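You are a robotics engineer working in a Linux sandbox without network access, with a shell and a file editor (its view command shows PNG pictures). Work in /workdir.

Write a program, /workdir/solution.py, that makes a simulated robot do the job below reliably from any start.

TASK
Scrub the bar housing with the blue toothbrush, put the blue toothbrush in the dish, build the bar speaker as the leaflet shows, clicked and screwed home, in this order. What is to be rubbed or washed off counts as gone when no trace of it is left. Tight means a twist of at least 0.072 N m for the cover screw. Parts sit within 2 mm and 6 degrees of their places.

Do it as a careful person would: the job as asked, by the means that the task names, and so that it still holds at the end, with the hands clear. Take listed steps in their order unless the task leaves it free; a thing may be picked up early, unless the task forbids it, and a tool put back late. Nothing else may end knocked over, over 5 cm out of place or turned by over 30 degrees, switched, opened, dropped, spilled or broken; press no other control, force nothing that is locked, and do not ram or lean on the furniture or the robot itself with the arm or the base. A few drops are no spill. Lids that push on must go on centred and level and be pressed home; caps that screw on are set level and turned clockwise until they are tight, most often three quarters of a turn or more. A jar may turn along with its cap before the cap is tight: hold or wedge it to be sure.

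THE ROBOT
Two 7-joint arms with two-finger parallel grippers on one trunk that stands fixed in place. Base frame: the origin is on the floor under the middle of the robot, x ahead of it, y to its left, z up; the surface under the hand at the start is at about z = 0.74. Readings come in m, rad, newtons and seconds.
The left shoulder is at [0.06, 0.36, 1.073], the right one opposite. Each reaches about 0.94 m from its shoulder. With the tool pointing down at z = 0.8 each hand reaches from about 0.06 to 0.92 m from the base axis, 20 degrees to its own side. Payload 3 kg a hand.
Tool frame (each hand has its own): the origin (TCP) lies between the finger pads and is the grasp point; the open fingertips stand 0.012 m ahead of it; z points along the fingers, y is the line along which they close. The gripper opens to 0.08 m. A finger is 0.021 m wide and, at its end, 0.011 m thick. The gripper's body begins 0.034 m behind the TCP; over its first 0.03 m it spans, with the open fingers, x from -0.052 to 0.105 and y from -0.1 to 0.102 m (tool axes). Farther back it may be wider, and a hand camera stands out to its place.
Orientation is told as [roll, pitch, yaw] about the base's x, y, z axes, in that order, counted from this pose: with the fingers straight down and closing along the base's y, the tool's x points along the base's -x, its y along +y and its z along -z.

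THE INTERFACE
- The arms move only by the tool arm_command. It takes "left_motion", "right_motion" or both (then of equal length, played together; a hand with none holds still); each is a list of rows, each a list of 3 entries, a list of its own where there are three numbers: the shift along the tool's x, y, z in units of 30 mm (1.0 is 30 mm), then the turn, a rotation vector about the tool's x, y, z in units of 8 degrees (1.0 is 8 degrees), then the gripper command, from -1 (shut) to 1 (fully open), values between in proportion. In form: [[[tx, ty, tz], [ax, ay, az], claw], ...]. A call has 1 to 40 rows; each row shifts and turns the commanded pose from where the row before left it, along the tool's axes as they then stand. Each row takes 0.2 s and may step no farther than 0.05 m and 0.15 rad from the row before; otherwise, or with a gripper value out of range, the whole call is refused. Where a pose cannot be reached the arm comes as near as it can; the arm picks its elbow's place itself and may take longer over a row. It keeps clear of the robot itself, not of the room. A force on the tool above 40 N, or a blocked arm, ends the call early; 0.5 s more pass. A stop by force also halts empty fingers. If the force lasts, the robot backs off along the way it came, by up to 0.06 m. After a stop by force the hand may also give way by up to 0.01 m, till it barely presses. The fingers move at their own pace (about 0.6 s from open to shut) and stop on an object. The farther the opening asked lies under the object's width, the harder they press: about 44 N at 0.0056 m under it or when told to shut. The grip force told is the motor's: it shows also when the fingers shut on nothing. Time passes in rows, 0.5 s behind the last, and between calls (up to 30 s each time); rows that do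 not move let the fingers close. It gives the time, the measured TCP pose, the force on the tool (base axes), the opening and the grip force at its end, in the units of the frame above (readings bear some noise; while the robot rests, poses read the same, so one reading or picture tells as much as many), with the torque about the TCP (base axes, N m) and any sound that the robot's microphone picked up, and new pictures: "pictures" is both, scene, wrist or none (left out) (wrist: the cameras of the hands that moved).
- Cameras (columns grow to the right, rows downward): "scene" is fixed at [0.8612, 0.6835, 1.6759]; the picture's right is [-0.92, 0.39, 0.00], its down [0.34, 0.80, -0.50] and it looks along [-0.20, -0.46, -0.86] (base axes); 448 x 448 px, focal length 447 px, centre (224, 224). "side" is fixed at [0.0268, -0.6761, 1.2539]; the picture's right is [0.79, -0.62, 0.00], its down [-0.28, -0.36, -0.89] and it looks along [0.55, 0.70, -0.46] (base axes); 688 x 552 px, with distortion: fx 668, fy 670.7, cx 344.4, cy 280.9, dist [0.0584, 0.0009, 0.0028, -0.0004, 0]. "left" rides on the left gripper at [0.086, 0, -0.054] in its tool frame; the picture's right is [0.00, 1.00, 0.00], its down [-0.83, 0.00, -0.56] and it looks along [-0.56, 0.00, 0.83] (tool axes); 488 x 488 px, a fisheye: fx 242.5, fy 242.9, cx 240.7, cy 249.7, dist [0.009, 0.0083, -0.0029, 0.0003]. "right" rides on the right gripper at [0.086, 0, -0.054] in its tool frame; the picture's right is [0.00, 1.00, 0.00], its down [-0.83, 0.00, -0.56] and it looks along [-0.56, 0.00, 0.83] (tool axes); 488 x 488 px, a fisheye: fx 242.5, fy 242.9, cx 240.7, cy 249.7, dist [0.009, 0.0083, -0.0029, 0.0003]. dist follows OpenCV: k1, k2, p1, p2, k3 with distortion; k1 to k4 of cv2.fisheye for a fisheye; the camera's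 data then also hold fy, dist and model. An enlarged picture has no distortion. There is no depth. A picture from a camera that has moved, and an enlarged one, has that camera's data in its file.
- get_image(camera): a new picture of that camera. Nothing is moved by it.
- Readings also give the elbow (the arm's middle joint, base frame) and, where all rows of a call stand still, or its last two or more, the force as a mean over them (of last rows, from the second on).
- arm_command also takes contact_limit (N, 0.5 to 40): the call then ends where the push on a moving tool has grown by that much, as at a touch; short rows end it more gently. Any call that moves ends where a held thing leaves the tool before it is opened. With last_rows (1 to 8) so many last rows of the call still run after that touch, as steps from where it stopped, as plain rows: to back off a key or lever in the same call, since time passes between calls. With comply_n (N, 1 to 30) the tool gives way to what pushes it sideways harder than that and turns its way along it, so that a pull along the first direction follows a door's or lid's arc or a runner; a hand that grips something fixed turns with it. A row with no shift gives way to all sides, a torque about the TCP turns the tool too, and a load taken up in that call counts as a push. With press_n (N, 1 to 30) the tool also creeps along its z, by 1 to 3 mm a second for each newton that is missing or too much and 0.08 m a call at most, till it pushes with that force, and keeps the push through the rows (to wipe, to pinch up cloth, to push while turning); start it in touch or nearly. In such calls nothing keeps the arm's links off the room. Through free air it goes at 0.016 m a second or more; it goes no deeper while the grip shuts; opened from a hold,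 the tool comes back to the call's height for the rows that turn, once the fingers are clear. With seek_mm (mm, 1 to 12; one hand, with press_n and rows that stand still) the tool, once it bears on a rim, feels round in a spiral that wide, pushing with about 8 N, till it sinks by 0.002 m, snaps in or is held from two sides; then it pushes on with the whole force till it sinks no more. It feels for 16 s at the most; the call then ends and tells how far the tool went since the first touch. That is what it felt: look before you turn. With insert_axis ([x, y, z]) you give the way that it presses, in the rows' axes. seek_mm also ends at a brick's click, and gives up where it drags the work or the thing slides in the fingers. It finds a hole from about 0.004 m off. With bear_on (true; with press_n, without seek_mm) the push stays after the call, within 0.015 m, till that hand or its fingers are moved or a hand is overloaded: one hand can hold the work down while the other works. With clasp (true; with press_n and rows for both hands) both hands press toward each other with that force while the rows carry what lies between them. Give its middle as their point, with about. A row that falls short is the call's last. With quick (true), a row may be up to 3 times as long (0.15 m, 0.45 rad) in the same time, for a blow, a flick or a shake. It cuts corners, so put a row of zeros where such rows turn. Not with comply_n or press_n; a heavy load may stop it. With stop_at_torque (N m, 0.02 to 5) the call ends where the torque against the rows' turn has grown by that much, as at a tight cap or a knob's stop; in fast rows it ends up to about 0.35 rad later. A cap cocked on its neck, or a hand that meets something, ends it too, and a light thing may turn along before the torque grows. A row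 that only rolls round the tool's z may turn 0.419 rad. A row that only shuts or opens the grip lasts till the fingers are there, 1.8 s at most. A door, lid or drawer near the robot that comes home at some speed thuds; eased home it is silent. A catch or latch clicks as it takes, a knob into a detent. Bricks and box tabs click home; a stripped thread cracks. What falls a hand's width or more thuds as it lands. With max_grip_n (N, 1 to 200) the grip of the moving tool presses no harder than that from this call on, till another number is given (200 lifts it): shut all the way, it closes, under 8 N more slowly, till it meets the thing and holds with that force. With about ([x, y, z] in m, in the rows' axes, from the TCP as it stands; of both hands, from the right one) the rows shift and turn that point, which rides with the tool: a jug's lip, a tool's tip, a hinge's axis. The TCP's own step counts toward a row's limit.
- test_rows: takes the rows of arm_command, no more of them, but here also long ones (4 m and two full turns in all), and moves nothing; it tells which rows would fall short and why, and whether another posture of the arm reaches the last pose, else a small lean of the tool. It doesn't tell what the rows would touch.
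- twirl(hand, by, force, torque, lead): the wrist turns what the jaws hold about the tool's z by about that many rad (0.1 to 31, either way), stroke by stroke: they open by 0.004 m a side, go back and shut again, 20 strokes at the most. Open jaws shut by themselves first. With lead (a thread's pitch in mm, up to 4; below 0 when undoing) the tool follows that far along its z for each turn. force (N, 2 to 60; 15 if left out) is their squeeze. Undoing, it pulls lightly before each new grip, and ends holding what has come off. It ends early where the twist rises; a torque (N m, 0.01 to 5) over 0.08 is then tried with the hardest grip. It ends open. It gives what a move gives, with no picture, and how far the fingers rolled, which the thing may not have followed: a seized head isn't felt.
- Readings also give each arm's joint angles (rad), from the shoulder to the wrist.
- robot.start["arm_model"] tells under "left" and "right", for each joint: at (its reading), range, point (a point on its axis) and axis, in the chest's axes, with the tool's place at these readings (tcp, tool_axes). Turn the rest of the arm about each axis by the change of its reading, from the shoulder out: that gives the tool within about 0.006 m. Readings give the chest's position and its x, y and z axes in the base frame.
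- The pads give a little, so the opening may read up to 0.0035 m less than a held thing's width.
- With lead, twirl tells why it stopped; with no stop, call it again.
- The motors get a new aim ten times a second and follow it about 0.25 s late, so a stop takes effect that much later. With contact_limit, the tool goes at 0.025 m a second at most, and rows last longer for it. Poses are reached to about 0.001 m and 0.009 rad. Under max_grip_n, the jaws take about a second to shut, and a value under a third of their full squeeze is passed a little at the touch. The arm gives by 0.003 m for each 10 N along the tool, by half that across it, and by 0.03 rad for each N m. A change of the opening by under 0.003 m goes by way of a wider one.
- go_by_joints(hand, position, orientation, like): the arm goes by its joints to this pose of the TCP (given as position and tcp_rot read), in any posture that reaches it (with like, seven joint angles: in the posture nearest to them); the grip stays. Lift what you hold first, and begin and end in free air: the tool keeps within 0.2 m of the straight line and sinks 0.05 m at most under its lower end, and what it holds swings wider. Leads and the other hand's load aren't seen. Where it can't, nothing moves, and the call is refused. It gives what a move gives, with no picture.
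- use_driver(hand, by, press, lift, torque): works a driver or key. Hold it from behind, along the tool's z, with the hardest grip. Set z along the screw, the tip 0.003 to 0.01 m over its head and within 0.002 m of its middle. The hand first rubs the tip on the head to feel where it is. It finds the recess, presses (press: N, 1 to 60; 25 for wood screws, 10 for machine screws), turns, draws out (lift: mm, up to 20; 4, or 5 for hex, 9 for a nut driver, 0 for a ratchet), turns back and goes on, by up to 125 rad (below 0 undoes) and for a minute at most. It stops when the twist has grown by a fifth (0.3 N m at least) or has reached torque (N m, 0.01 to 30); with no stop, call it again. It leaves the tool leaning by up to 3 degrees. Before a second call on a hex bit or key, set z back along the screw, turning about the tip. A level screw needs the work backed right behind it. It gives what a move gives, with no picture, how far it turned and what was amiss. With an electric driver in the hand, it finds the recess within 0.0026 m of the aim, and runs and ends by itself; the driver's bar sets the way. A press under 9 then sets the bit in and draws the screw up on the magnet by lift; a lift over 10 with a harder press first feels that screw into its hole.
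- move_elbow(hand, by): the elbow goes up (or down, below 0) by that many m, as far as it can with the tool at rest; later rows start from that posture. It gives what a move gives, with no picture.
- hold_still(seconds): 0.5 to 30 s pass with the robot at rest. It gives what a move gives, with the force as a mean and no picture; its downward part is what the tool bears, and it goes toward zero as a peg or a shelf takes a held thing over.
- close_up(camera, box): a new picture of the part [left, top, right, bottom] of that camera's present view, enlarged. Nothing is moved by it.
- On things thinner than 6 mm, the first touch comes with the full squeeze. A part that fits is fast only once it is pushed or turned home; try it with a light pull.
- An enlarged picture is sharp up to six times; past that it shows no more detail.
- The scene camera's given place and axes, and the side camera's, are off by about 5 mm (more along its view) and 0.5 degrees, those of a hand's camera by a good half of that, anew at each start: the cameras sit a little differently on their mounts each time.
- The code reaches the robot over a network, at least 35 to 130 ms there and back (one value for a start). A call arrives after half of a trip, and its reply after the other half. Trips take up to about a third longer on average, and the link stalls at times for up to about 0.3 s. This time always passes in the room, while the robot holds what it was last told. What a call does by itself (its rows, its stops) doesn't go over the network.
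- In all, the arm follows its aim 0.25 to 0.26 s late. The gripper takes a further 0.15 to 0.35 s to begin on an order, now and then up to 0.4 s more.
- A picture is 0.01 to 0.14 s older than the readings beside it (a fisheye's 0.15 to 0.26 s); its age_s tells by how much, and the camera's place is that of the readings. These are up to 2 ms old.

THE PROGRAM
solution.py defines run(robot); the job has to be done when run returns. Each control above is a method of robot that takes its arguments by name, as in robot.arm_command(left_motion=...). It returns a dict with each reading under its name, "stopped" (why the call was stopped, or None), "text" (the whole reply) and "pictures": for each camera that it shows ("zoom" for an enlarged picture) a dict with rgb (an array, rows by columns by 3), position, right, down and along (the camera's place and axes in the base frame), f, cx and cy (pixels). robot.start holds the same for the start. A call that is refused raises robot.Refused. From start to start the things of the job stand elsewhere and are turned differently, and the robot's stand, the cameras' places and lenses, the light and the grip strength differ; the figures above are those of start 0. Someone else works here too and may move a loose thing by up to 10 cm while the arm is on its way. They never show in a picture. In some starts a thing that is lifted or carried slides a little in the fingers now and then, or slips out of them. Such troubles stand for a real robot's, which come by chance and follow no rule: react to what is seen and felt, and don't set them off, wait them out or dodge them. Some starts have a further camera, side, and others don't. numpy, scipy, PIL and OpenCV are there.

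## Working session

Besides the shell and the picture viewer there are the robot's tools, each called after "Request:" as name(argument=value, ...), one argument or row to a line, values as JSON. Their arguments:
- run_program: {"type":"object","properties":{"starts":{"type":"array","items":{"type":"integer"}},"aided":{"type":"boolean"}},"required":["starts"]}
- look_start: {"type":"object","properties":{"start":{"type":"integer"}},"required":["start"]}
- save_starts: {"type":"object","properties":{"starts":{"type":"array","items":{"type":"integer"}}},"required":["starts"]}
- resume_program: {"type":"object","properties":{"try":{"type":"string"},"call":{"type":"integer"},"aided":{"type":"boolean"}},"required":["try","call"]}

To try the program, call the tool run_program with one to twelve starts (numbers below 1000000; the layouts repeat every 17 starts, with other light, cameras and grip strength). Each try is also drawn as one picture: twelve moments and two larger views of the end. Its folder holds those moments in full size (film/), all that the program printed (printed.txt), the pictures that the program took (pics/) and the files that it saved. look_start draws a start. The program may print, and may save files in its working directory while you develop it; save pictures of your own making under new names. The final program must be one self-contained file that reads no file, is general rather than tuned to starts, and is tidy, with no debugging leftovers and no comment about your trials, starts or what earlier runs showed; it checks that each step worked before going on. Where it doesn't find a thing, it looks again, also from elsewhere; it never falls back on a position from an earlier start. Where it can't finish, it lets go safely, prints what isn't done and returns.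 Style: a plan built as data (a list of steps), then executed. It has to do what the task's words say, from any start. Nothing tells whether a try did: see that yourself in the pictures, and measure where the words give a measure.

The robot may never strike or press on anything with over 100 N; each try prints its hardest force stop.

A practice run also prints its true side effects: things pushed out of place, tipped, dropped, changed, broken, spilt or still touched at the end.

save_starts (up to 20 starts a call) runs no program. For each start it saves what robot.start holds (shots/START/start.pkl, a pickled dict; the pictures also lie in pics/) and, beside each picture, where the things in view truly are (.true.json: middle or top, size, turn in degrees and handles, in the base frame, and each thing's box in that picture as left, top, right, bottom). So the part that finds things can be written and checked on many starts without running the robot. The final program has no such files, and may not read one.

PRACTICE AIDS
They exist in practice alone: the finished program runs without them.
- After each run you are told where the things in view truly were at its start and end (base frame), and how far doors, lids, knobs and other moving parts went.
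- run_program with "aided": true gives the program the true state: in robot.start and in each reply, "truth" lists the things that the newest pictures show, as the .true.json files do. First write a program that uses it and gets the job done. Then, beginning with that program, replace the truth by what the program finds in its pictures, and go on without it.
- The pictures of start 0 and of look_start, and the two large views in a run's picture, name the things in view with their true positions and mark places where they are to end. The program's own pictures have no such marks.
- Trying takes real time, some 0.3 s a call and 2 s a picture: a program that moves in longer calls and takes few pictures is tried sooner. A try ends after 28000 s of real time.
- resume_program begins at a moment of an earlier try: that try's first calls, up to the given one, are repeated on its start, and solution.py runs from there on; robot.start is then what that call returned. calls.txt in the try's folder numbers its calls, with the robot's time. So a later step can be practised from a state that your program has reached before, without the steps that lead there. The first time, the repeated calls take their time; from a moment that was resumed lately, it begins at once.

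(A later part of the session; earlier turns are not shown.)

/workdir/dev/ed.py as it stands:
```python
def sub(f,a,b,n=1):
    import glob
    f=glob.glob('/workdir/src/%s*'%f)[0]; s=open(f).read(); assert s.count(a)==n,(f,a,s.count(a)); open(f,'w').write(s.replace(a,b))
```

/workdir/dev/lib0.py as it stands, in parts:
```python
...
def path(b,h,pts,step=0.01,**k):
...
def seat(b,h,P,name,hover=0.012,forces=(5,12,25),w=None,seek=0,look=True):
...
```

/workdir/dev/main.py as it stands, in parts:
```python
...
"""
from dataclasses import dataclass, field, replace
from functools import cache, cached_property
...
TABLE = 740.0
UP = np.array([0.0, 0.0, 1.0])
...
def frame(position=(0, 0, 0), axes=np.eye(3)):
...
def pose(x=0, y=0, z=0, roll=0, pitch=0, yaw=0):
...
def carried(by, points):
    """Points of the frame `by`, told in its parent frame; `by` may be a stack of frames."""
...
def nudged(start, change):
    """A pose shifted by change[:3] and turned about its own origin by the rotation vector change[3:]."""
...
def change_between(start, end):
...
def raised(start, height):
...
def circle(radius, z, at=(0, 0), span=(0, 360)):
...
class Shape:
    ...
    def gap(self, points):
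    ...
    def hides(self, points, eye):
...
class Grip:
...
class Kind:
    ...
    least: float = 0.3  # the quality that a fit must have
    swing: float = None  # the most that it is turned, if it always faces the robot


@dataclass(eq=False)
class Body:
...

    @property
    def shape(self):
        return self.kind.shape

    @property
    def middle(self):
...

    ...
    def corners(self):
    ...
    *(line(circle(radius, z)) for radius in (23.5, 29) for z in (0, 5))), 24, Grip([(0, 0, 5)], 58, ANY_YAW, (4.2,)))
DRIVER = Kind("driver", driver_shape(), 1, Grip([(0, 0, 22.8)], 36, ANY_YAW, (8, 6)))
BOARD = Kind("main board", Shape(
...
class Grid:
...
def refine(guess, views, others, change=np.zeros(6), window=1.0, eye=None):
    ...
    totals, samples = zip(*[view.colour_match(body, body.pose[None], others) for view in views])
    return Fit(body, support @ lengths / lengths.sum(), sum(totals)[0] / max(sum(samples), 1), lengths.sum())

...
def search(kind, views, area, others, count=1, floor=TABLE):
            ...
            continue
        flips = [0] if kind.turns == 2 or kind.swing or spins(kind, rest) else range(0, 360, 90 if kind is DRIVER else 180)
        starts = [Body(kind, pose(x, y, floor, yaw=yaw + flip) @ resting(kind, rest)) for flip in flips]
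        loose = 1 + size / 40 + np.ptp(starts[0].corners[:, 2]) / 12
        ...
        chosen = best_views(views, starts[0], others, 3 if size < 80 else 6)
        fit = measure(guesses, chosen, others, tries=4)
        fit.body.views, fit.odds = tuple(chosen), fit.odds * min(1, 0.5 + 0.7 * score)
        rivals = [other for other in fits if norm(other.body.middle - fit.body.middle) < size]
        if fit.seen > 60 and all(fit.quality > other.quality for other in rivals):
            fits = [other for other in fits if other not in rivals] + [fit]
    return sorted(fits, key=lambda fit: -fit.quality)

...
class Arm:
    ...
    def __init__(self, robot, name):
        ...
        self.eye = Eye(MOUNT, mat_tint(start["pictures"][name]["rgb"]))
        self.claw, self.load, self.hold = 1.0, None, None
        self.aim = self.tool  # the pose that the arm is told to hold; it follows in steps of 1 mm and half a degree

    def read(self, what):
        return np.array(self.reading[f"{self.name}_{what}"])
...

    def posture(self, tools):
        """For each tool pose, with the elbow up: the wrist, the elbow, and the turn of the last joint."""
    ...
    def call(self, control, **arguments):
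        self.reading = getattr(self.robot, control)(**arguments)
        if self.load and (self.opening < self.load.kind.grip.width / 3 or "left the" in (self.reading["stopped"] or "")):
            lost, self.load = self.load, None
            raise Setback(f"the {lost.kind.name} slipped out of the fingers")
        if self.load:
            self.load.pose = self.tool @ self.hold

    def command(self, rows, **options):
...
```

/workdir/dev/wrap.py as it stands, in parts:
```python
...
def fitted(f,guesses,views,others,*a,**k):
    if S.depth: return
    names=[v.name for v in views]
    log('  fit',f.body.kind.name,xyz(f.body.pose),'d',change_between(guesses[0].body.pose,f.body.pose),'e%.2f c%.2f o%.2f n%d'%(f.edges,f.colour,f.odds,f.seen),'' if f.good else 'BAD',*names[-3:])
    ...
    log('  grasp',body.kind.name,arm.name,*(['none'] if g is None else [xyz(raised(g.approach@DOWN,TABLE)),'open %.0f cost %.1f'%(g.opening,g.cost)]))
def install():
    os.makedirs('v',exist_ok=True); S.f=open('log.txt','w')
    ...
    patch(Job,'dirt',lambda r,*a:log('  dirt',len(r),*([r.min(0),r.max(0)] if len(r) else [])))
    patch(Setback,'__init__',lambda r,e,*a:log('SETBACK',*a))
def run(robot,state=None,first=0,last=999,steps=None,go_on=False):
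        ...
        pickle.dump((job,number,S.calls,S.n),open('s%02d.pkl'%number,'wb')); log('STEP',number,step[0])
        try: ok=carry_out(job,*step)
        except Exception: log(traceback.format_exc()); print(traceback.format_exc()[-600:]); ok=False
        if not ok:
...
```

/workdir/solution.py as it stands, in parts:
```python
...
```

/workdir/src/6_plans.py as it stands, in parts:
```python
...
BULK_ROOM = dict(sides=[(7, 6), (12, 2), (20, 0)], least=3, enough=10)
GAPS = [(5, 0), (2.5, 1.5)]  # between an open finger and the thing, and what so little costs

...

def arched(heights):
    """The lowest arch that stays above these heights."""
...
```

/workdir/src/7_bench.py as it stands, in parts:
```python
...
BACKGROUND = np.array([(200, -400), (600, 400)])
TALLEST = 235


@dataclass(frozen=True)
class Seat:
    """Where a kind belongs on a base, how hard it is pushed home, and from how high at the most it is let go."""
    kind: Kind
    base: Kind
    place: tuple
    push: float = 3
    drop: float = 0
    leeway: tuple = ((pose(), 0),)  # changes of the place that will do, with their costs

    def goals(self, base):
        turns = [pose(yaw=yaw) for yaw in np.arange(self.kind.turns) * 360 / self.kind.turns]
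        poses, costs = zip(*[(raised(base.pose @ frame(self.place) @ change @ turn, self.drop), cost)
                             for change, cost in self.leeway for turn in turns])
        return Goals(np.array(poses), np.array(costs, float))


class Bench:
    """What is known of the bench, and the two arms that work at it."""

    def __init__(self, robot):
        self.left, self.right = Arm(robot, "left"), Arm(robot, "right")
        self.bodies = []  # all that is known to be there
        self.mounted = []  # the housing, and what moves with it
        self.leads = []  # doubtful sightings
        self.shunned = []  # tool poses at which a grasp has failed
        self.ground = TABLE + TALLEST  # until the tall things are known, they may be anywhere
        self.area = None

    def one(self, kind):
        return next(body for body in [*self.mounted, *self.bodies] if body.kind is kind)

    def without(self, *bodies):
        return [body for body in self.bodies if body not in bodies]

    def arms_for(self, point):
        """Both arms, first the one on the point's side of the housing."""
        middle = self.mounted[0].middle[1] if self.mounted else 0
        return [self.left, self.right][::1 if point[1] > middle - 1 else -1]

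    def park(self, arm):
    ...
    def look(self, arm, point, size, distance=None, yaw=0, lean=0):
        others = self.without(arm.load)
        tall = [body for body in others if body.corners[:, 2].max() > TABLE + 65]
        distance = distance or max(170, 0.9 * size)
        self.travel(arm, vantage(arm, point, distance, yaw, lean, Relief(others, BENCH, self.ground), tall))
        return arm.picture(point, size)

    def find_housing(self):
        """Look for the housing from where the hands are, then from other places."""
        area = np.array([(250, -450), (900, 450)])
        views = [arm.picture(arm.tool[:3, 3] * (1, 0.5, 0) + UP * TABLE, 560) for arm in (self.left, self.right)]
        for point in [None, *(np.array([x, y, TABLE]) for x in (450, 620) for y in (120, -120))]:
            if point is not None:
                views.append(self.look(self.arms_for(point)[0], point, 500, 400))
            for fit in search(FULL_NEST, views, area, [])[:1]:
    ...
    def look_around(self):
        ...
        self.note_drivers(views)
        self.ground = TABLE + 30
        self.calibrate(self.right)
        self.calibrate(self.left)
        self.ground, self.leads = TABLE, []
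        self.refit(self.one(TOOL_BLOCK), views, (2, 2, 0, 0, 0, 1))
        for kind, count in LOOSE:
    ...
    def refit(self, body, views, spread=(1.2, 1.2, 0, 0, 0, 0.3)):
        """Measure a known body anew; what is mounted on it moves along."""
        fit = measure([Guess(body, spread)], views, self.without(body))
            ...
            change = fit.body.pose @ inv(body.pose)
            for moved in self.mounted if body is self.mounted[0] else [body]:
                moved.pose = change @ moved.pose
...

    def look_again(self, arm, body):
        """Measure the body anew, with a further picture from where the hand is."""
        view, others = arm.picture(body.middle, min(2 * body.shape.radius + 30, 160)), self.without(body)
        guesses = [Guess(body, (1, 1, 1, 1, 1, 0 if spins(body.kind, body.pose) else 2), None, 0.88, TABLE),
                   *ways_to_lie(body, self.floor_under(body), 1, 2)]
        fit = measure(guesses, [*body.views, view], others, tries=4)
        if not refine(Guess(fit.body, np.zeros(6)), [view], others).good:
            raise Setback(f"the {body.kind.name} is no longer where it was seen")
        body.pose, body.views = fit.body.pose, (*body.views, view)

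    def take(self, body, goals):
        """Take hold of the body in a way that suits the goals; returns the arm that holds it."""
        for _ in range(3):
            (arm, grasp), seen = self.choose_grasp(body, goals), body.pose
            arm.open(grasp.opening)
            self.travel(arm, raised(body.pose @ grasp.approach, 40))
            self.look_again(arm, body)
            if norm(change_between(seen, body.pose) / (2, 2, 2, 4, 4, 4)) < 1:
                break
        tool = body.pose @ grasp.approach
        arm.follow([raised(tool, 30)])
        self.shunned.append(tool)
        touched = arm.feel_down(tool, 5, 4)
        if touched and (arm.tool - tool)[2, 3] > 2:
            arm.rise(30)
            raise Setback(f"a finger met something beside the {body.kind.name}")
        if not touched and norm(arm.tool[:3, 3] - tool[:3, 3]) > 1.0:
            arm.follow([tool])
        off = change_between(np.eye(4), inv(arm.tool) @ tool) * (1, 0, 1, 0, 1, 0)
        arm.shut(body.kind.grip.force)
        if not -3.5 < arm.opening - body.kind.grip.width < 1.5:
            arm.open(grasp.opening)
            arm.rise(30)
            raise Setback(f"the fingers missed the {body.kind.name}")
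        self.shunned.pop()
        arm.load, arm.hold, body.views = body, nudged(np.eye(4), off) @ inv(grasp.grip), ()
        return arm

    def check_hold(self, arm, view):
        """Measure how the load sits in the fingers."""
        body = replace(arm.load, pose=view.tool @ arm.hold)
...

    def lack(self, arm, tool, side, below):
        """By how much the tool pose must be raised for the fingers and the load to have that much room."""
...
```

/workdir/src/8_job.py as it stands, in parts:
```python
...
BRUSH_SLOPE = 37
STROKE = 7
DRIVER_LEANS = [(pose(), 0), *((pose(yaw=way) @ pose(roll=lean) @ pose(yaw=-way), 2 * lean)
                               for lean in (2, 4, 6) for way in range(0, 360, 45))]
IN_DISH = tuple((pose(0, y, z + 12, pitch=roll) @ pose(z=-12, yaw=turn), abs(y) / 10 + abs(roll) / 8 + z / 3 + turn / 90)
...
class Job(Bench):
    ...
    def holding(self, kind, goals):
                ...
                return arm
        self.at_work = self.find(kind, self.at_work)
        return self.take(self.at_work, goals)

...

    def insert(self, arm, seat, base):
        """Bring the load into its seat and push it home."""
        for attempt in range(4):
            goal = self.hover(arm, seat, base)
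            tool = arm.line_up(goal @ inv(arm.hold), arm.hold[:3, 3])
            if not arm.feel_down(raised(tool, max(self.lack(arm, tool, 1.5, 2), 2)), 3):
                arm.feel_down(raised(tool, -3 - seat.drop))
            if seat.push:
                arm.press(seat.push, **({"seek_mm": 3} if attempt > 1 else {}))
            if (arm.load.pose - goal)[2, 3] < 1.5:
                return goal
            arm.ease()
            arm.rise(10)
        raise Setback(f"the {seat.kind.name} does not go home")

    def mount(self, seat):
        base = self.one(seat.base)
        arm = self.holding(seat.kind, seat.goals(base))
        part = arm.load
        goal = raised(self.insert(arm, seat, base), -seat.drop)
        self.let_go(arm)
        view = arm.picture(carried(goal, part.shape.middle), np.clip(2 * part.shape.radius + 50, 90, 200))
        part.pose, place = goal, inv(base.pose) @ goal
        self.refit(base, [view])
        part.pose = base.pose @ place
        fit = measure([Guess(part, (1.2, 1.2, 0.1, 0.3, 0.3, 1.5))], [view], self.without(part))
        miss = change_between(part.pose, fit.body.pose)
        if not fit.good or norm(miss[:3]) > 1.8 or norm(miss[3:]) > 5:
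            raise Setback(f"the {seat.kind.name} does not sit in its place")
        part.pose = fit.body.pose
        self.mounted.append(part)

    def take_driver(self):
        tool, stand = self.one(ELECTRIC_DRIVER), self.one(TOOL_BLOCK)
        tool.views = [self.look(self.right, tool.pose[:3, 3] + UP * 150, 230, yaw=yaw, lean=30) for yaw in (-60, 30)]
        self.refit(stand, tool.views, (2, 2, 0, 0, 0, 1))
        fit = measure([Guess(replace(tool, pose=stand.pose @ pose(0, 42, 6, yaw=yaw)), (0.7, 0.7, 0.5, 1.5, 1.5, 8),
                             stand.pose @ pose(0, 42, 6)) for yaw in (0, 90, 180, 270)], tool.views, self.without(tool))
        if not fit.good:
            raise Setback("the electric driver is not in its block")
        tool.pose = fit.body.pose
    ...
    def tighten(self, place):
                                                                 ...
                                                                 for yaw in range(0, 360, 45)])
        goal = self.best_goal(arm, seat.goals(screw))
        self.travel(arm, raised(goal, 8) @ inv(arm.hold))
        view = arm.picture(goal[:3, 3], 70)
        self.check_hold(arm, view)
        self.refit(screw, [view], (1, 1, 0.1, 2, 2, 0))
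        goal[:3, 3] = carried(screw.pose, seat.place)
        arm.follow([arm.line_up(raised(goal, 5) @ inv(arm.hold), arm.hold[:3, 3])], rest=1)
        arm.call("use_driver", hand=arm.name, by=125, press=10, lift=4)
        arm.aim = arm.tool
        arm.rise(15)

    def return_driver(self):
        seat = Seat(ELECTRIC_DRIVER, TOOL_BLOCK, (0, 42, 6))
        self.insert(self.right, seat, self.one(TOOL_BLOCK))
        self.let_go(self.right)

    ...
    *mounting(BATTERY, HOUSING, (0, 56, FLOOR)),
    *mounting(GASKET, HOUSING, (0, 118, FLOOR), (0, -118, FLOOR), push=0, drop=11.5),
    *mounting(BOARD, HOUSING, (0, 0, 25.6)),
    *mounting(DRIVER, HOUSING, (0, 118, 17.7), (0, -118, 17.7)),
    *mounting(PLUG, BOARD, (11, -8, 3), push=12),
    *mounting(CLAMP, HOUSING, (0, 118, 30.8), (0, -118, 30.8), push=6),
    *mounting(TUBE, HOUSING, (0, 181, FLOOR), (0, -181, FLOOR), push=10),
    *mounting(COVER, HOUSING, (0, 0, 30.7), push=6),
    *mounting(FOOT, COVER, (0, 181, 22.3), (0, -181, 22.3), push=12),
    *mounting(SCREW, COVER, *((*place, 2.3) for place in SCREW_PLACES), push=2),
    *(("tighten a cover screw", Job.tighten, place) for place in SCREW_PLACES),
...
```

View /tmp/leaf.png

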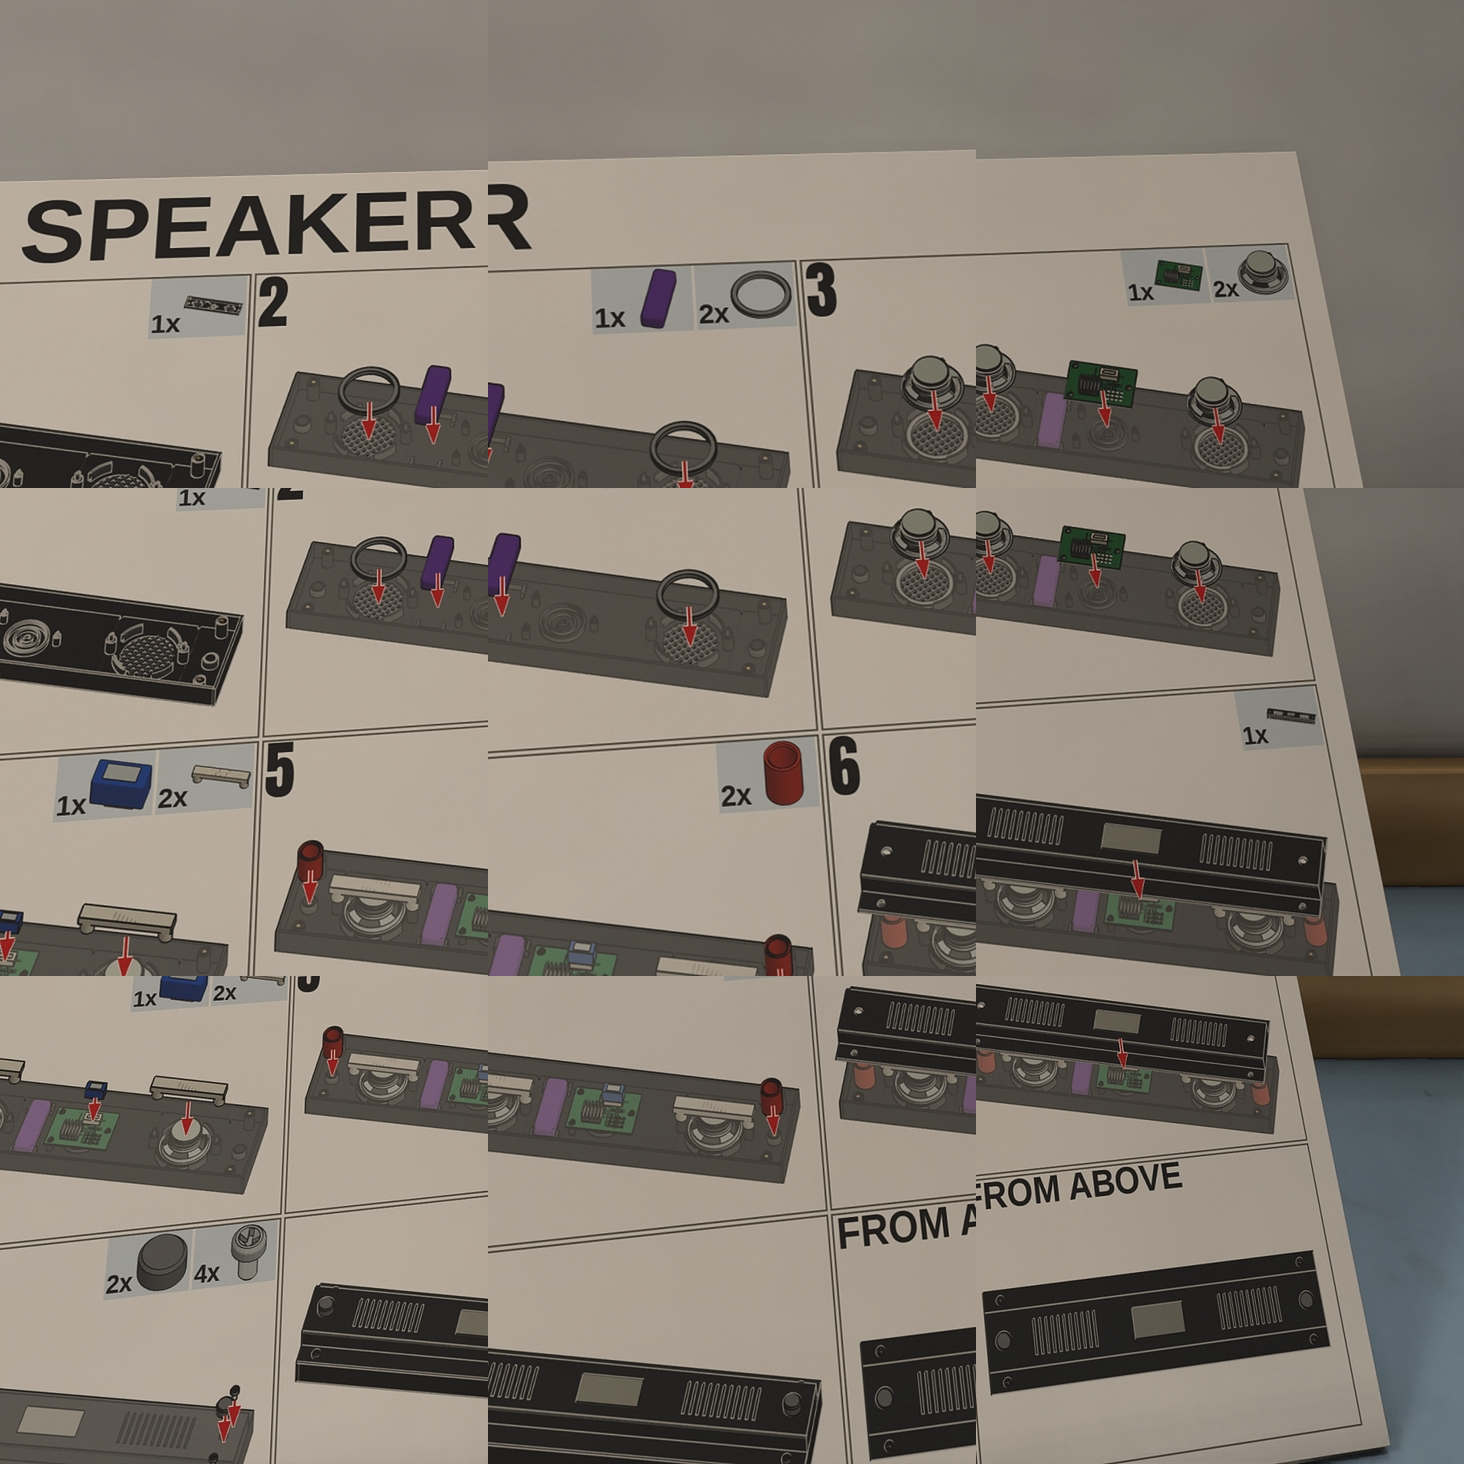

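```bash
cd /workdir && export OMP_NUM_THREADS=1 && dev/lg 042 7 7 | cut -c1-170; dev/lg 043 8 8 | head -5 | cut -c1-170; dev/lg 043 10 10 | head -8 | cut -c1-170; cat /tmp/t1.py
```

```text
 191  339  225 STEP 8 fit the driver
 194  343  232   search driver | [666.5 408.1   0.1   0.   -0.  120. ] e0.79 c0.92 q0.65 v041
 194  343  232   grasp driver left [   0.     0.    26.8    0.    -0.  -150. ] open 46 cost 0.4
 198  350  239   fit driver [666.6 408.    0.1  -0.   -0.  120.1] d [ 0.  -0.1  0.   0.  -0.   0.1] e0.63 c0.82 o1.00 n7181  v041 v042
 207  364  255   fit driver [513.6 -50.3  45.1  -0.4   1.1   0.2] d [-1.7 -1.1 -0.1 -0.4  1.1 -0.2] e0.51 c0.72 o1.00 n2859  v043
 265  453  378 STEP 10 fit the clamp
 269  466  389   search clamp | [886.6 375.7  -0.    0.    0.  139.7] e0.93 c1.00 q0.93 v051
 269  466  390   grasp clamp left [ 2.2 -0.  26.5 15.  -0.  90. ] open 26 cost 11.0
 273  472  396   fit clamp [886.7 375.5   0.    0.    0.  139.6] d [ 0.  -0.1  0.1 -0.  -0.  -0.1] e0.74 c0.99 o1.00 n1759  v051 v052
 281  485  409   fit clamp [515.3 187.7  45.2  -0.9   0.2 179.5] d [ 0.2  0.5  0.   0.9 -0.  -0.3] e0.50 c0.77 o1.00 n636  v053
 281  485  409   fit housing [514.1  69.8  -0.    0.   -0.   -0. ] d [ 0.3  0.7 -0.  -0.   0.   0. ] e0.60 c0.70 o1.00 n2820  v053
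 291  497  428   fit clamp [514.4 187.5  45.4  -0.9  -0.3 180. ] d [0.  0.5 0.  0.6 0.  0.1] e0.51 c0.66 o1.00 n636  v054
 291  497  428   fit housing [514.   69.7  -0.    0.   -0.   -0. ] d [-0.2 -0.1 -0.  -0.   0.   0. ] e0.59 c0.69 o1.00 n2830  v054
import sys; sys.path.insert(0,'/workdir/dev')
import wrap; from wrap import *
job,n,c,_=pickle.load(open('/workdir/runs/041_start0/s03.pkl','rb'))
H=job.one(HOUSING)
for name,act,seat in PLAN[3:21]:
    b=[x for x in job.without(*job.mounted) if x.kind is seat.kind][0]
    goals=seat.goals(job.one(seat.base)); t=time.time()
    site,gs=job.site_of(b), Site(job.without(b), goals.poses[0, :3, 3]); t1=time.time()-t
    for arm in job.arms_for(b.middle):
        g=best_grasp(arm,b,site,goals,gs)
        if g: break
    print(b.kind.name,xyz(b.pose),arm.name,*(['none'] if g is None else [xyz(raised(g.approach@DOWN,TABLE)),'open %.0f cost %.1f'%(g.opening,g.cost)]),'%.1f %.1fs'%(t1,time.time()-t))
    b.pose=raised(goals.poses[0],-seat.drop); job.mounted.append(b)
```

```bash
cd /workdir && export OMP_NUM_THREADS=1 && W=150 dev/lgm 043 10 10 | grep "\. arm" | awk '{print $1,$2,$7,$8}' | head -0; W=250 dev/lgm 043 10 10 | grep -o "o[0-9][0-9]\.[0-9]" | tr '\n' ' '; K=clamp PX=600 NC=2 python3 dev/pv.py 043 53 63
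```

```text
o23.5 o37.3 o25.4 o25.4 o25.4 o25.4 o16.3 o16.3 o16.3 o16.3 o16.3 o16.3 o16.3 o16.3 o16.2 o16.2 o16.2 o16.2 o16.2 o15.7 o15.7 o15.7 o15.7 o15.7 o15.7 o14.6 o14.7 o14.7 o14.7 o14.7 o14.7 o14.7 o14.7 o14.7 o14.7 o14.7 o14.7 o14.7 o14.7 o14.7 o14.7 o14.7 o14.7 o14.7 o14.7 o14.7 o14.7 o14.7 o14.7 o14.7 o14.7 o14.7 o14.7 o14.7 o14.7 o14.7 o17.6 o17.6 
```

View /tmp/a.png

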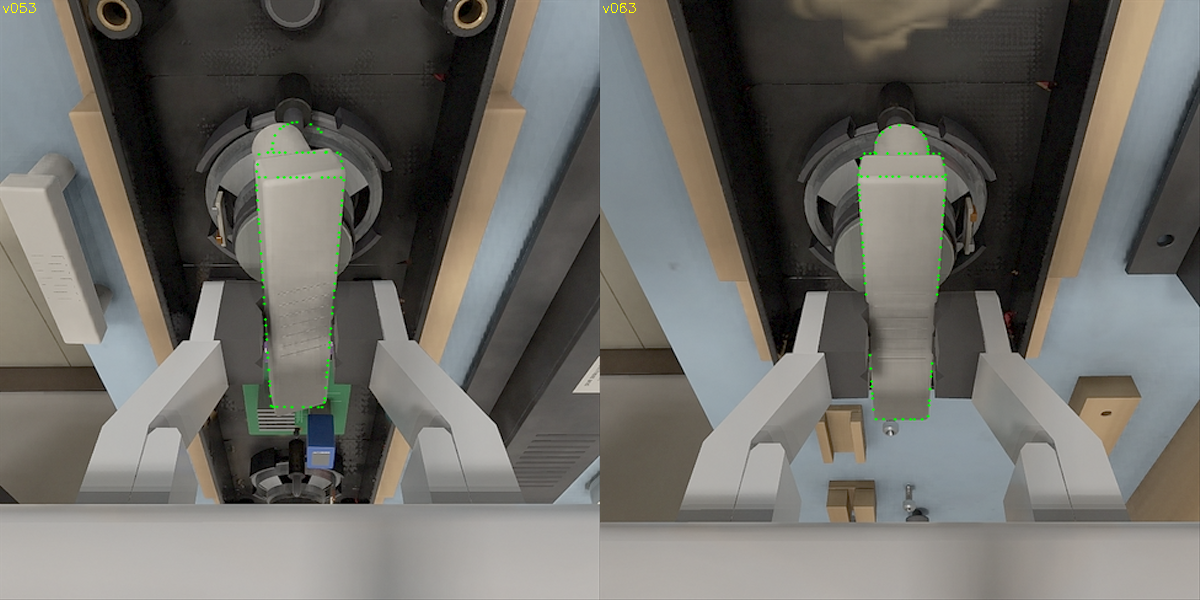

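```bash
cd /workdir && cp -r src /tmp/src_ctx5
python3 - <<'P'
import sys; sys.path.insert(0,'/workdir/dev')
from ed import sub
import re
# ---- arms
sub('5','''        self.claw, self.load, self.hold = 1.0, None, None
''','''        self.claw, self.load, self.hold = 1.0, None, None
        self.origin = None  # the tool's pose where the load was taken
        self.clicked = False  # whether the load was heard to snap in, and not to pop out again
''')
sub('5','''    def posture(self, tools):''','''    @property
    def yaw(self):
        return np.degrees(np.arctan2(-self.tool[0, 1], self.tool[1, 1]))

    def posture(self, tools):''')
sub('5','''        self.reading = getattr(self.robot, control)(**arguments)
''','''        try:
            self.reading = getattr(self.robot, control)(**arguments)
        except self.robot.Refused as refusal:
            raise Setback(f"the robot refused: {refusal}") from refusal
        for sound in re.findall("snap|pop", " ".join(re.findall("^heard: .*", self.reading["text"], re.MULTILINE))):
            self.clicked = sound == "snap"
''')
sub('1','from dataclasses','import re\nfrom dataclasses')
# ---- planner
f='/workdir/src/6_plans.py'; s=open(f).read()
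a=s.index('@dataclass\nclass Grasp'); b=s.index('def arched')
s=s[:a]+'''@dataclass
class Grasp:
    """The tool's pose in the thing's frame, and the opening for coming down."""
    grip: np.ndarray = None
    opening: float = 0
    cost: float = 40


@cache
def grips_of(kind, roll):
    """All the tool's poses on the kind that are rolled so far to the side about the pads' touch, and their costs."""
    grip = kind.grip
    choices = np.array([(*top, *rest) for top, *rest in product(grip.tops, grip.yaws, grip.tilts, grip.bites,
                                                                (0, 3.5, -3.5, 6.5, -6.5))])
    tops, (yaws, tilts, bites, offsets) = choices[:, :3], choices[:, 3:].T
    touches, pads = np.tile(np.eye(4), (2, len(choices), 1, 1))
    touches[:, :3, :3] = Rotation.from_euler("ZY", np.c_[yaws, tilts + 180], degrees=True).as_matrix()
    touches[:, :3, 3], pads[:, :3, 3] = tops - np.outer(bites / 2, UP), np.c_[offsets, 0 * bites, bites / 2 - 12]
    costs = 4 * (1 - bites / grip.bites[0]) + (offsets / 4) ** 2 + norm(tops - grip.tops[0], axis=1) / 20
    return touches @ pose(roll=roll) @ pads, costs + ROLL_COST * abs(roll)


def best_grasp(arm, body, site, goals, goal_site, shunned=()):
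    """The cheapest grasp with which the arm can take the body and bring it to one of the goals, or None."""
    best, width = Grasp(), body.kind.grip.width
    for roll in (0, 5, -5, 10, -10, 15, -15):
        if ROLL_COST * abs(roll) >= best.cost:
            break
        grips, costs = grips_of(body.kind, roll)
        tools = body.pose @ grips
        twists = arm.posture(tools)[2]
        costs = costs + arm.strain(tools) + slant(tools) / 12 + np.abs(twists + 45) / 200
        for tool in shunned:
            costs += 10 * (norm(tools[:, :3, :3] - tool[:3, :3], axis=(1, 2)) < 0.4)
        bounds, near = np.full(len(costs), np.inf), costs < best.cost  # the costs in open space
        bounds[near] = costs[near] + goals.ease(arm, grips[near], twists[near])[1].min(-1)
        for picks in np.array_split(np.argsort(bounds), len(bounds) // 30 + 1):
            picks = picks[bounds[picks] < best.cost]
            if not len(picks):
                break
            rooms = np.array([site.cost(arm, tools[picks], width + 2 * gap) + cost for gap, cost in GAPS])
            for pick, room, which in zip(picks, rooms.min(0), rooms.argmin(0)):
                if bounds[pick] + room < best.cost:
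                    cost = costs[pick] + room + goals.best(arm, grips[pick], twists[pick], width, goal_site)[0]
                    if cost < best.cost:
                        best = Grasp(grips[pick], width + 2 * GAPS[which][0], cost)
    return best if best.opening else None


def vantage(arm, point, distance, yaw, lean, relief, bodies):
    """A tool pose from which the camera sees the point, about from that distance and yaw, and leaning so far."""
    choices = np.array(list(product(range(0, 360, 15), (0, 15, 30), (0, 40, 90, 160), (24, 8))))
    tools = np.array([frame(point) @ pose(pitch=-lean - more, yaw=yaw + turn) @ pose(z=distance + back, pitch=sight)
                      @ DOWN @ frame(-MOUNT[:3, 3]) for turn, more, back, sight in choices])
    costs = np.abs((choices[:, 0] + 180) % 360 - 180) / 70 + choices[:, 1:] @ (0.15, 0.02, -0.02)
    costs += 2 * arm.strain(tools)
    best, least = None, np.inf
    for k in np.argsort(costs):
        if costs[k] >= least:
            break
        if min(relief.headroom(points, 20) for points in (arm.tips(tools[k]), arm.bulk(tools[k]))) > 15:
            marks = circle(6, 4) + point
            hidden = np.any([body.hides(marks, carried(tools[k], MOUNT[:3, 3])) for body in bodies] or [[0]], axis=0)
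            if costs[k] + 12 * hidden.mean() < least:
                best, least = tools[k], costs[k] + 12 * hidden.mean()
    if best is None:
        raise Setback(f"the {arm.name} hand finds no place to look from")
    return best


'''+s[b:]
s=s.replace("GAPS = [","ROLL_COST = 0.7  # per degree\nGAPS = [")
open(f,'w').write(s)
# ---- vision
sub('4','sum(totals)[0] / max(sum(samples), 1)','(sum(totals)[0] + 2) / (sum(samples) + 3)')
sub('4','''        flips = [0] if kind.turns == 2 or kind.swing or spins(kind, rest) else range(0, 360, 90 if kind is DRIVER else 180)
''','''        flips = [0] if kind.turns == 2 or kind.swing or spins(kind, rest) else [0, 180]
''')
sub('4','''        fit = measure(guesses, chosen, others, tries=4)
''','''        fit = measure(guesses, chosen, others, tries=4)
        if kind.lookalikes:
            turned = [Guess(Body(kind, fit.body.pose @ pose(yaw=yaw)), (0.2, 0.2, 0.1, 0.1, 0.1, 6), odds=fit.odds)
                      for yaw in kind.lookalikes]
            fit = measure(turned, chosen, others, len(turned))
''')
sub('2','''    swing: float = None  # the most that it is turned, if it always faces the robot
''','''    swing: float = None  # the most that it is turned, if it always faces the robot
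    lookalikes: tuple = ()  # yaws at which it looks nearly the same
''')
sub('2','''Grip([(0, 0, 22.8)], 36, ANY_YAW, (8, 6)))''','''Grip([(0, 0, 22.8)], 36, ANY_YAW, (8, 6)), lookalikes=(0, 90, 180, 270))''')
# ---- bench
sub('7','''    push: float = 3
    drop: float = 0
''','''    push: float = 3
    clicks: bool = False
    drop: float = 0
    play: float = 3.5  # how far to the side it may be seen to sit
''')
sub('7','''        others = self.without(arm.load)
        tall = [body for body in others if body.corners[:, 2].max() > TABLE + 65]
        distance = distance or max(170, 0.9 * size)
        self.travel(arm, vantage(arm, point, distance, yaw, lean, Relief(others, BENCH, self.ground), tall))
        return arm.picture(point, size)
''','''        others = self.without(arm.load)
        screens = [body for body in others if body.gap(point) > 1]
        distance = distance or max(170, 0.9 * size)
        self.travel(arm, vantage(arm, point, distance, yaw, lean, Relief(others, BENCH, self.ground), screens))
        return arm.picture(point, size)

    def examine(self, arm, body):
        """Pictures from above and from the side: of the body, or of both its ends if it is long."""
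        size, distance = np.clip(2 * body.shape.radius + 50, 90, 150), 270 if arm.load else 140
        ends = [(0, 150, 0), (0, -150, 0)] if body.shape.radius > 150 else [(0, 0, 0)]
        return [self.look(arm, carried(body.pose, body.shape.middle + end), size, distance, arm.yaw, lean)
                for end, leans in zip(ends, [(35, 0), (0, 35)]) for lean in leans]
''')
sub('7','''        self.ground = TABLE + 30
        self.calibrate(self.right)
        self.calibrate(self.left)
        self.ground, self.leads = TABLE, []
''','''        self.ground, self.leads = TABLE + LOW, []
        self.calibrate(self.right)
        self.calibrate(self.left)
''')
sub('7','TALLEST = 235\n','TALLEST, LOW = 235, 25  # the heights of the tallest thing that may stand on the mat, and of the usual ones\n')
sub('7','''        """Measure a known body anew; what is mounted on it moves along."""''','''        """Measure a known body anew; all that is mounted moves as one."""''')
sub('7','self.mounted if body is self.mounted[0] else [body]','self.mounted if body in self.mounted else [body]')
f='/workdir/src/7_bench.py'; s=open(f).read()
a=s.index('    def look_again'); b=s.index('    def lack')
s=s[:a]+'''    def look_again(self, arm, body):
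        """Measure the body anew, with a further picture from where the hand is."""
        view, others = arm.picture(body.middle, min(2 * body.shape.radius + 30, 160)), self.without(body)
        guesses = [Guess(body, (1, 1, 1, 1, 1, 0 if spins(body.kind, body.pose) else 2), None, 0.88, TABLE),
                   *ways_to_lie(body, self.floor_under(body), 1, 2)]
        fit = measure(guesses, [*body.views, view], others, tries=4)
        if not refine(Guess(fit.body, np.zeros(6)), [view], others).good:
            body.views = ()
            raise Setback(f"the {body.kind.name} is no longer where it was seen")
        body.pose, body.views = fit.body.pose, (*body.views, view)

    def take(self, body, goals):
        """Take hold of the body in a way that suits the goals; returns the arm that holds it."""
        for _ in range(3):
            (arm, grasp), seen = self.choose_grasp(body, goals), body.pose
            arm.open(grasp.opening)
            self.travel(arm, raised(body.pose @ grasp.grip, 40))
            self.look_again(arm, body)
            if norm(change_between(seen, body.pose) / (2, 2, 2, 4, 4, 4)) < 1:
                break
        tool, body.views = body.pose @ grasp.grip, ()
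        arm.follow([raised(tool, 30)])
        self.shunned.append(tool)
        touched = arm.feel_down(tool, 5, 4)
        if touched and (arm.tool - tool)[2, 3] > 2:
            arm.rise(30)
            raise Setback(f"a finger met something beside the {body.kind.name}")
        if not touched and norm(arm.tool[:3, 3] - tool[:3, 3]) > 1.0:
            arm.follow([tool])
        off = change_between(np.eye(4), inv(arm.tool) @ tool) * (1, 0, 1, 0, 1, 0)
        arm.shut(body.kind.grip.force)
        if not -3.5 < arm.opening - body.kind.grip.width < 2:
            arm.open(grasp.opening)
            arm.rise(30)
            raise Setback(f"the fingers missed the {body.kind.name}")
        self.shunned.pop()
        arm.load, arm.hold, arm.origin = body, nudged(np.eye(4), off) @ inv(grasp.grip), arm.tool
        return arm

    def check_hold(self, arm, view):
        """Measure how the load sits in the fingers: as before, squared up by the pads, or after sliding in them."""
        pads, skew = view.tool @ pose(z=8), np.degrees(np.arcsin(arm.hold[1, 2] * np.sign(arm.hold[2, 2])))
        guesses = []
        for share in np.linspace(0, 1, int(abs(skew) / 3) + 1):
            body = replace(arm.load, pose=pads @ pose(z=-8, roll=share * skew) @ arm.hold)
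            guesses += [Guess(body, (0.5, 0.3 + abs(skew) / 20, 0.15, 1, 1.2, 1), pads),
                        Guess(body, (3, 0.4, 3, 2, 6, 2), pads, odds=0.7)]
        fit = measure(guesses, [view], [], len(guesses))
        if fit.good:
            arm.hold = inv(view.tool) @ fit.body.pose
            arm.load.pose = arm.tool @ arm.hold
        return fit.good

'''+s[b:]+'''
    def put_back(self, arm):
        """Set the load down where it was taken."""
        self.travel(arm, raised(arm.origin, 20))
        arm.feel_down(raised(arm.origin, -1), 3)
        self.let_go(arm)
'''
s=s.replace("pads @ pose(z=-8, roll=share * skew) @ arm.hold","pads @ pose(roll=share * skew) @ pose(z=-8) @ arm.hold")
open(f,'w').write(s)
# ---- job
f='/workdir/src/8_job.py'; s=open(f).read()
a=s.index('    def insert'); b=s.index('    def take_driver')
s=s[:a]+'''    def insert(self, arm, seat, base):
        """Bring the load into its seat and push it home; returns its place on the base."""
        for _ in range(3):
            goal = self.hover(arm, seat, base)
            tool, arm.clicked = arm.line_up(goal @ inv(arm.hold), arm.hold[:3, 3]), False
            if not arm.feel_down(raised(tool, max(self.lack(arm, tool, 1.5, 2), 2)), 3):
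                arm.feel_down(raised(tool, -3 - seat.drop))
            for effort in range(4):
                down = (arm.load.pose - goal)[2, 3] < 1.2
                if arm.clicked or (down and not seat.clicks and (effort or not seat.push)):
                    return inv(base.pose) @ raised(goal, -seat.drop)
                if not seat.push or effort == 3:
                    break
                arm.press(seat.push + 4 * effort * down, **({"seek_mm": 3} if effort and not down else {}))
            arm.ease()
            arm.rise(10)
        raise Setback(f"the {seat.kind.name} does not go home")

    def sits(self, arm, part, base, place, play):
        """Look whether the part is at this place of the base, and note where it is."""
        part.pose = base.pose @ place
        views = self.examine(arm, part)
        self.refit(base, views)
        part.pose, round_ = base.pose @ place, part.kind.turns == 24
        tilt = min(40 / part.shape.radius, 1)
        guesses = [Guess(part, (1.2, 1.2, 0.5, tilt, tilt, 0 if round_ else 1.5)),
                   Guess(part, (4, 4, 4, 6 * tilt, 6 * tilt, 0 if round_ else 5), odds=0.8)]
        fit = measure(guesses, views, self.without(part, arm.load))
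        miss, high = change_between(part.pose, fit.body.pose), (fit.body.corners - part.corners)[:, 2].max()
        if fit.good:
            part.pose, part.views = fit.body.pose, tuple(views[::-1])
        return fit.good and norm(miss[:2]) < play and high < 1.8 and norm(miss[3:]) < 5.5

    def mount(self, seat):
        base = self.one(seat.base)
        arm = self.holding(seat.kind, seat.goals(base))
        part = arm.load
        try:
            place = self.insert(arm, seat, base)
        except Setback:
            if arm.load:
                self.put_back(arm)
            raise
        self.let_go(arm)
        seen = self.sits(arm, part, base, place, seat.play)
        if not (arm.clicked if seat.clicks else seen):
            raise Setback(f"the {seat.kind.name} does not sit in its place")
        self.mounted.append(part)

    def measure_housing(self):
        housing = self.one(HOUSING)
        if not self.refit(housing, self.examine(self.left, housing), (1.5, 1.5, 0, 0, 0, 0.5)):
            raise Setback("the housing is no longer where it was seen")

'''+s[b:]
a=s.index('        goal = self.best_goal(arm, seat.goals(screw))'); b=s.index('    def return_driver')
s=s[:a]+'''        goal = self.best_goal(arm, seat.goals(screw))
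        self.travel(arm, raised(goal, 8) @ inv(arm.hold))
        view = arm.picture(goal[:3, 3], 70)
        self.check_hold(arm, view)
        self.refit(cover, [view])
        fit = measure([Guess(screw, (0.7, 0.7, 0.1, 2, 2, 0))], [view], self.without(screw))
        goal[:3, 3] = carried((fit.body if fit.good else screw).pose, seat.place)
        arm.follow([arm.line_up(raised(goal, 5) @ inv(arm.hold), arm.hold[:3, 3])], rest=1)
        arm.call("use_driver", hand=arm.name, by=125, press=10, lift=4)
        arm.aim = arm.tool
        arm.rise(15)
        if not self.sits(arm, screw, cover, pose(*place, SCREW_HOME), 2):
            raise Setback("the screw is not home")

'''+s[b:]
s=s.replace('''        self.at_work = self.find(kind, self.at_work)
''','''        if not (self.at_work and self.at_work.views):
            self.at_work = self.find(kind, self.at_work)
''')
s=s.replace("STROKE = 7\n","STROKE = 7\nSCREW_SET, SCREW_HOME = 2.3, -3.0  # the height of a screw's tip in the cover's frame\n")
s=s.replace("(*place, 2.3)","(*place, SCREW_SET)")
s=s.replace("push=0, drop=11.5)","push=0, drop=11.5, play=1.7)").replace("(0, -118, 17.7))","(0, -118, 17.7), play=1.7)")
s=s.replace("(11, -8, 3), push=12)","(11, -8, 3), push=12, clicks=True)").replace("(0, -118, 30.8), push=6)","(0, -118, 30.8), push=6, clicks=True)").replace("22.3), push=12)","22.3), push=10, clicks=True)")
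s=s.replace('''    *mounting(COVER''','''    ("measure the housing", Job.measure_housing),
    *mounting(COVER''')
open(f,'w').write(s)
P
sed -i 's/g.approach@DOWN/g.grip@DOWN/' dev/wrap.py /tmp/t1.py
python3 - <<'P'
s=open('/workdir/dev/wrap.py').read()
s=s.replace("    if S.depth: return\n    names","    if S.depth: return\n    names")
s=s.replace("def install():","""def truth_line(job):
    T={}
    for t in S.truth or []: T.setdefault(t['name'],[]).append(t)
    if 'bar housing' not in T: return
    h=T['bar housing'][0]; H=pose(h['centre'][0]*1000,h['centre'][1]*1000,TABLE,yaw=h['yaw']+90); out=[]
    for n,ts in T.items():
        for t in ts:
            if 'centre' in t and n!='bar housing':
                p=carried(inv(H),np.array(t['centre'])*1000)
                if abs(p[0])<48 and abs(p[1])<200 and n.split()[-1][:4] in job_name(): out.append('%s %s yaw %.0f tilt %s'%(n,p.round(0),t['yaw']+90,t['tilt']))
    if out: log('  truth',*out)
def job_name(): return S.step
def install():""")
s=s.replace("        try: ok=carry_out(job,*step)\n","        S.step=step[0]\n        try: ok=carry_out(job,*step); truth_line(job)\n")
s=s.replace("    patch(Setback,","    patch(Job,'sits',lambda r,j,arm,part,base,place,play:log('  sits',r,change_between(base.pose@place,part.pose),'clicked',arm.clicked))\n    patch(Setback,")
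open('/workdir/dev/wrap.py','w').write(s)
P
bash dev/build.sh; OMP_NUM_THREADS=1 python3 - <<'P'
import sys; sys.path.insert(0,'/workdir/dev')
from wrap import *
for i,p in enumerate(PLAN): print(i,p[0],end='; ')
# sign check of the skew
for roll in (10,-10):
  for tilt_idx in (0,40):
    g=grips_of(CLAMP,roll)[0][tilt_idx]; hold=inv(g); skew=np.degrees(np.arcsin(hold[1,2]*np.sign(hold[2,2])))
    print(roll,skew,(pose(roll=skew)@hold)[:3,2])
P
```

```text
0 look around; 1 scrub the housing; 2 put the toothbrush in the dish; 3 fit the battery; 4 fit the gasket; 5 fit the gasket; 6 fit the main board; 7 fit the driver; 8 fit the driver; 9 fit the blue plug; 10 fit the clamp; 11 fit the clamp; 12 fit the bass tube; 13 fit the bass tube; 14 measure the housing; 15 fit the cover; 16 fit the rubber foot; 17 fit the rubber foot; 18 fit the screw; 19 fit the screw; 20 fit the screw; 21 fit the screw; 22 tighten a cover screw; 23 tighten a cover screw; 24 tighten a cover screw; 25 tighten a cover screw; 26 put the electric driver back; 27 take the hands clear; 10 9.999999999999998 [-0. -0. -1.]
10 9.391285802043491 [-0.3 -0.  -0.9]
-10 -9.999999999999998 [-0.  0. -1.]
-10 -9.391285802043495 [-0.3  0.  -0.9]
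```

```bash
cd /workdir && mkdir -p /tmp/lay && cat > dev/lay.py <<'P'
"""lay.py : searches the old surveys of all layouts once, and keeps the bodies"""
import sys; sys.path.insert(0,'/workdir/dev')
import wrap; from wrap import *
import vt
class Fake:
    def __init__(s,n): s.start=pickle.load(open(f'/workdir/shots/{n}/start.pkl','rb'))
for s in map(int,sys.argv[1:]):
    t=time.time(); views,truth,H=vt.survey(s); job=Job(Fake(s))
    job.mounted=[Body(HOUSING,pose(*H[:2],TABLE))]; job.bodies=[Body(NEST,pose(*H[:2],TABLE)),*job.mounted]
    job.area=mat_area(views,H[:2]+WORK_AREA); job.note(TOOL_BLOCK,1,views); job.note(LEAFLET,1,views,H[:2]+BACKGROUND); job.note_drivers(views); job.ground=TABLE+LOW
    for kind,count in LOOSE:
        n=len(job.note(kind,count,views))
        if n<count: print(s,'missing',kind.name,count-n)
    for v in views: v.raw=None
    job.views=views
    pickle.dump((job,truth),open(f'/tmp/lay/{s}.pkl','wb')); print(s,'%.0fs'%(time.time()-t),flush=True)
P
cp dev/main.py /tmp/main_copy.py; OMP_NUM_THREADS=1 nohup nice -n 15 python3 dev/lay.py $(seq 0 16) > /tmp/lay/log.txt 2>&1 &
cd /workdir; dev/go "steps=[0,*range(14,28)],go_on=True"; cat solution.py
```

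```text
import sys; sys.path.insert(0,'/workdir/dev')
import wrap
def run(robot): wrap.run(robot,steps=[0,*range(14,28)],go_on=True)
```

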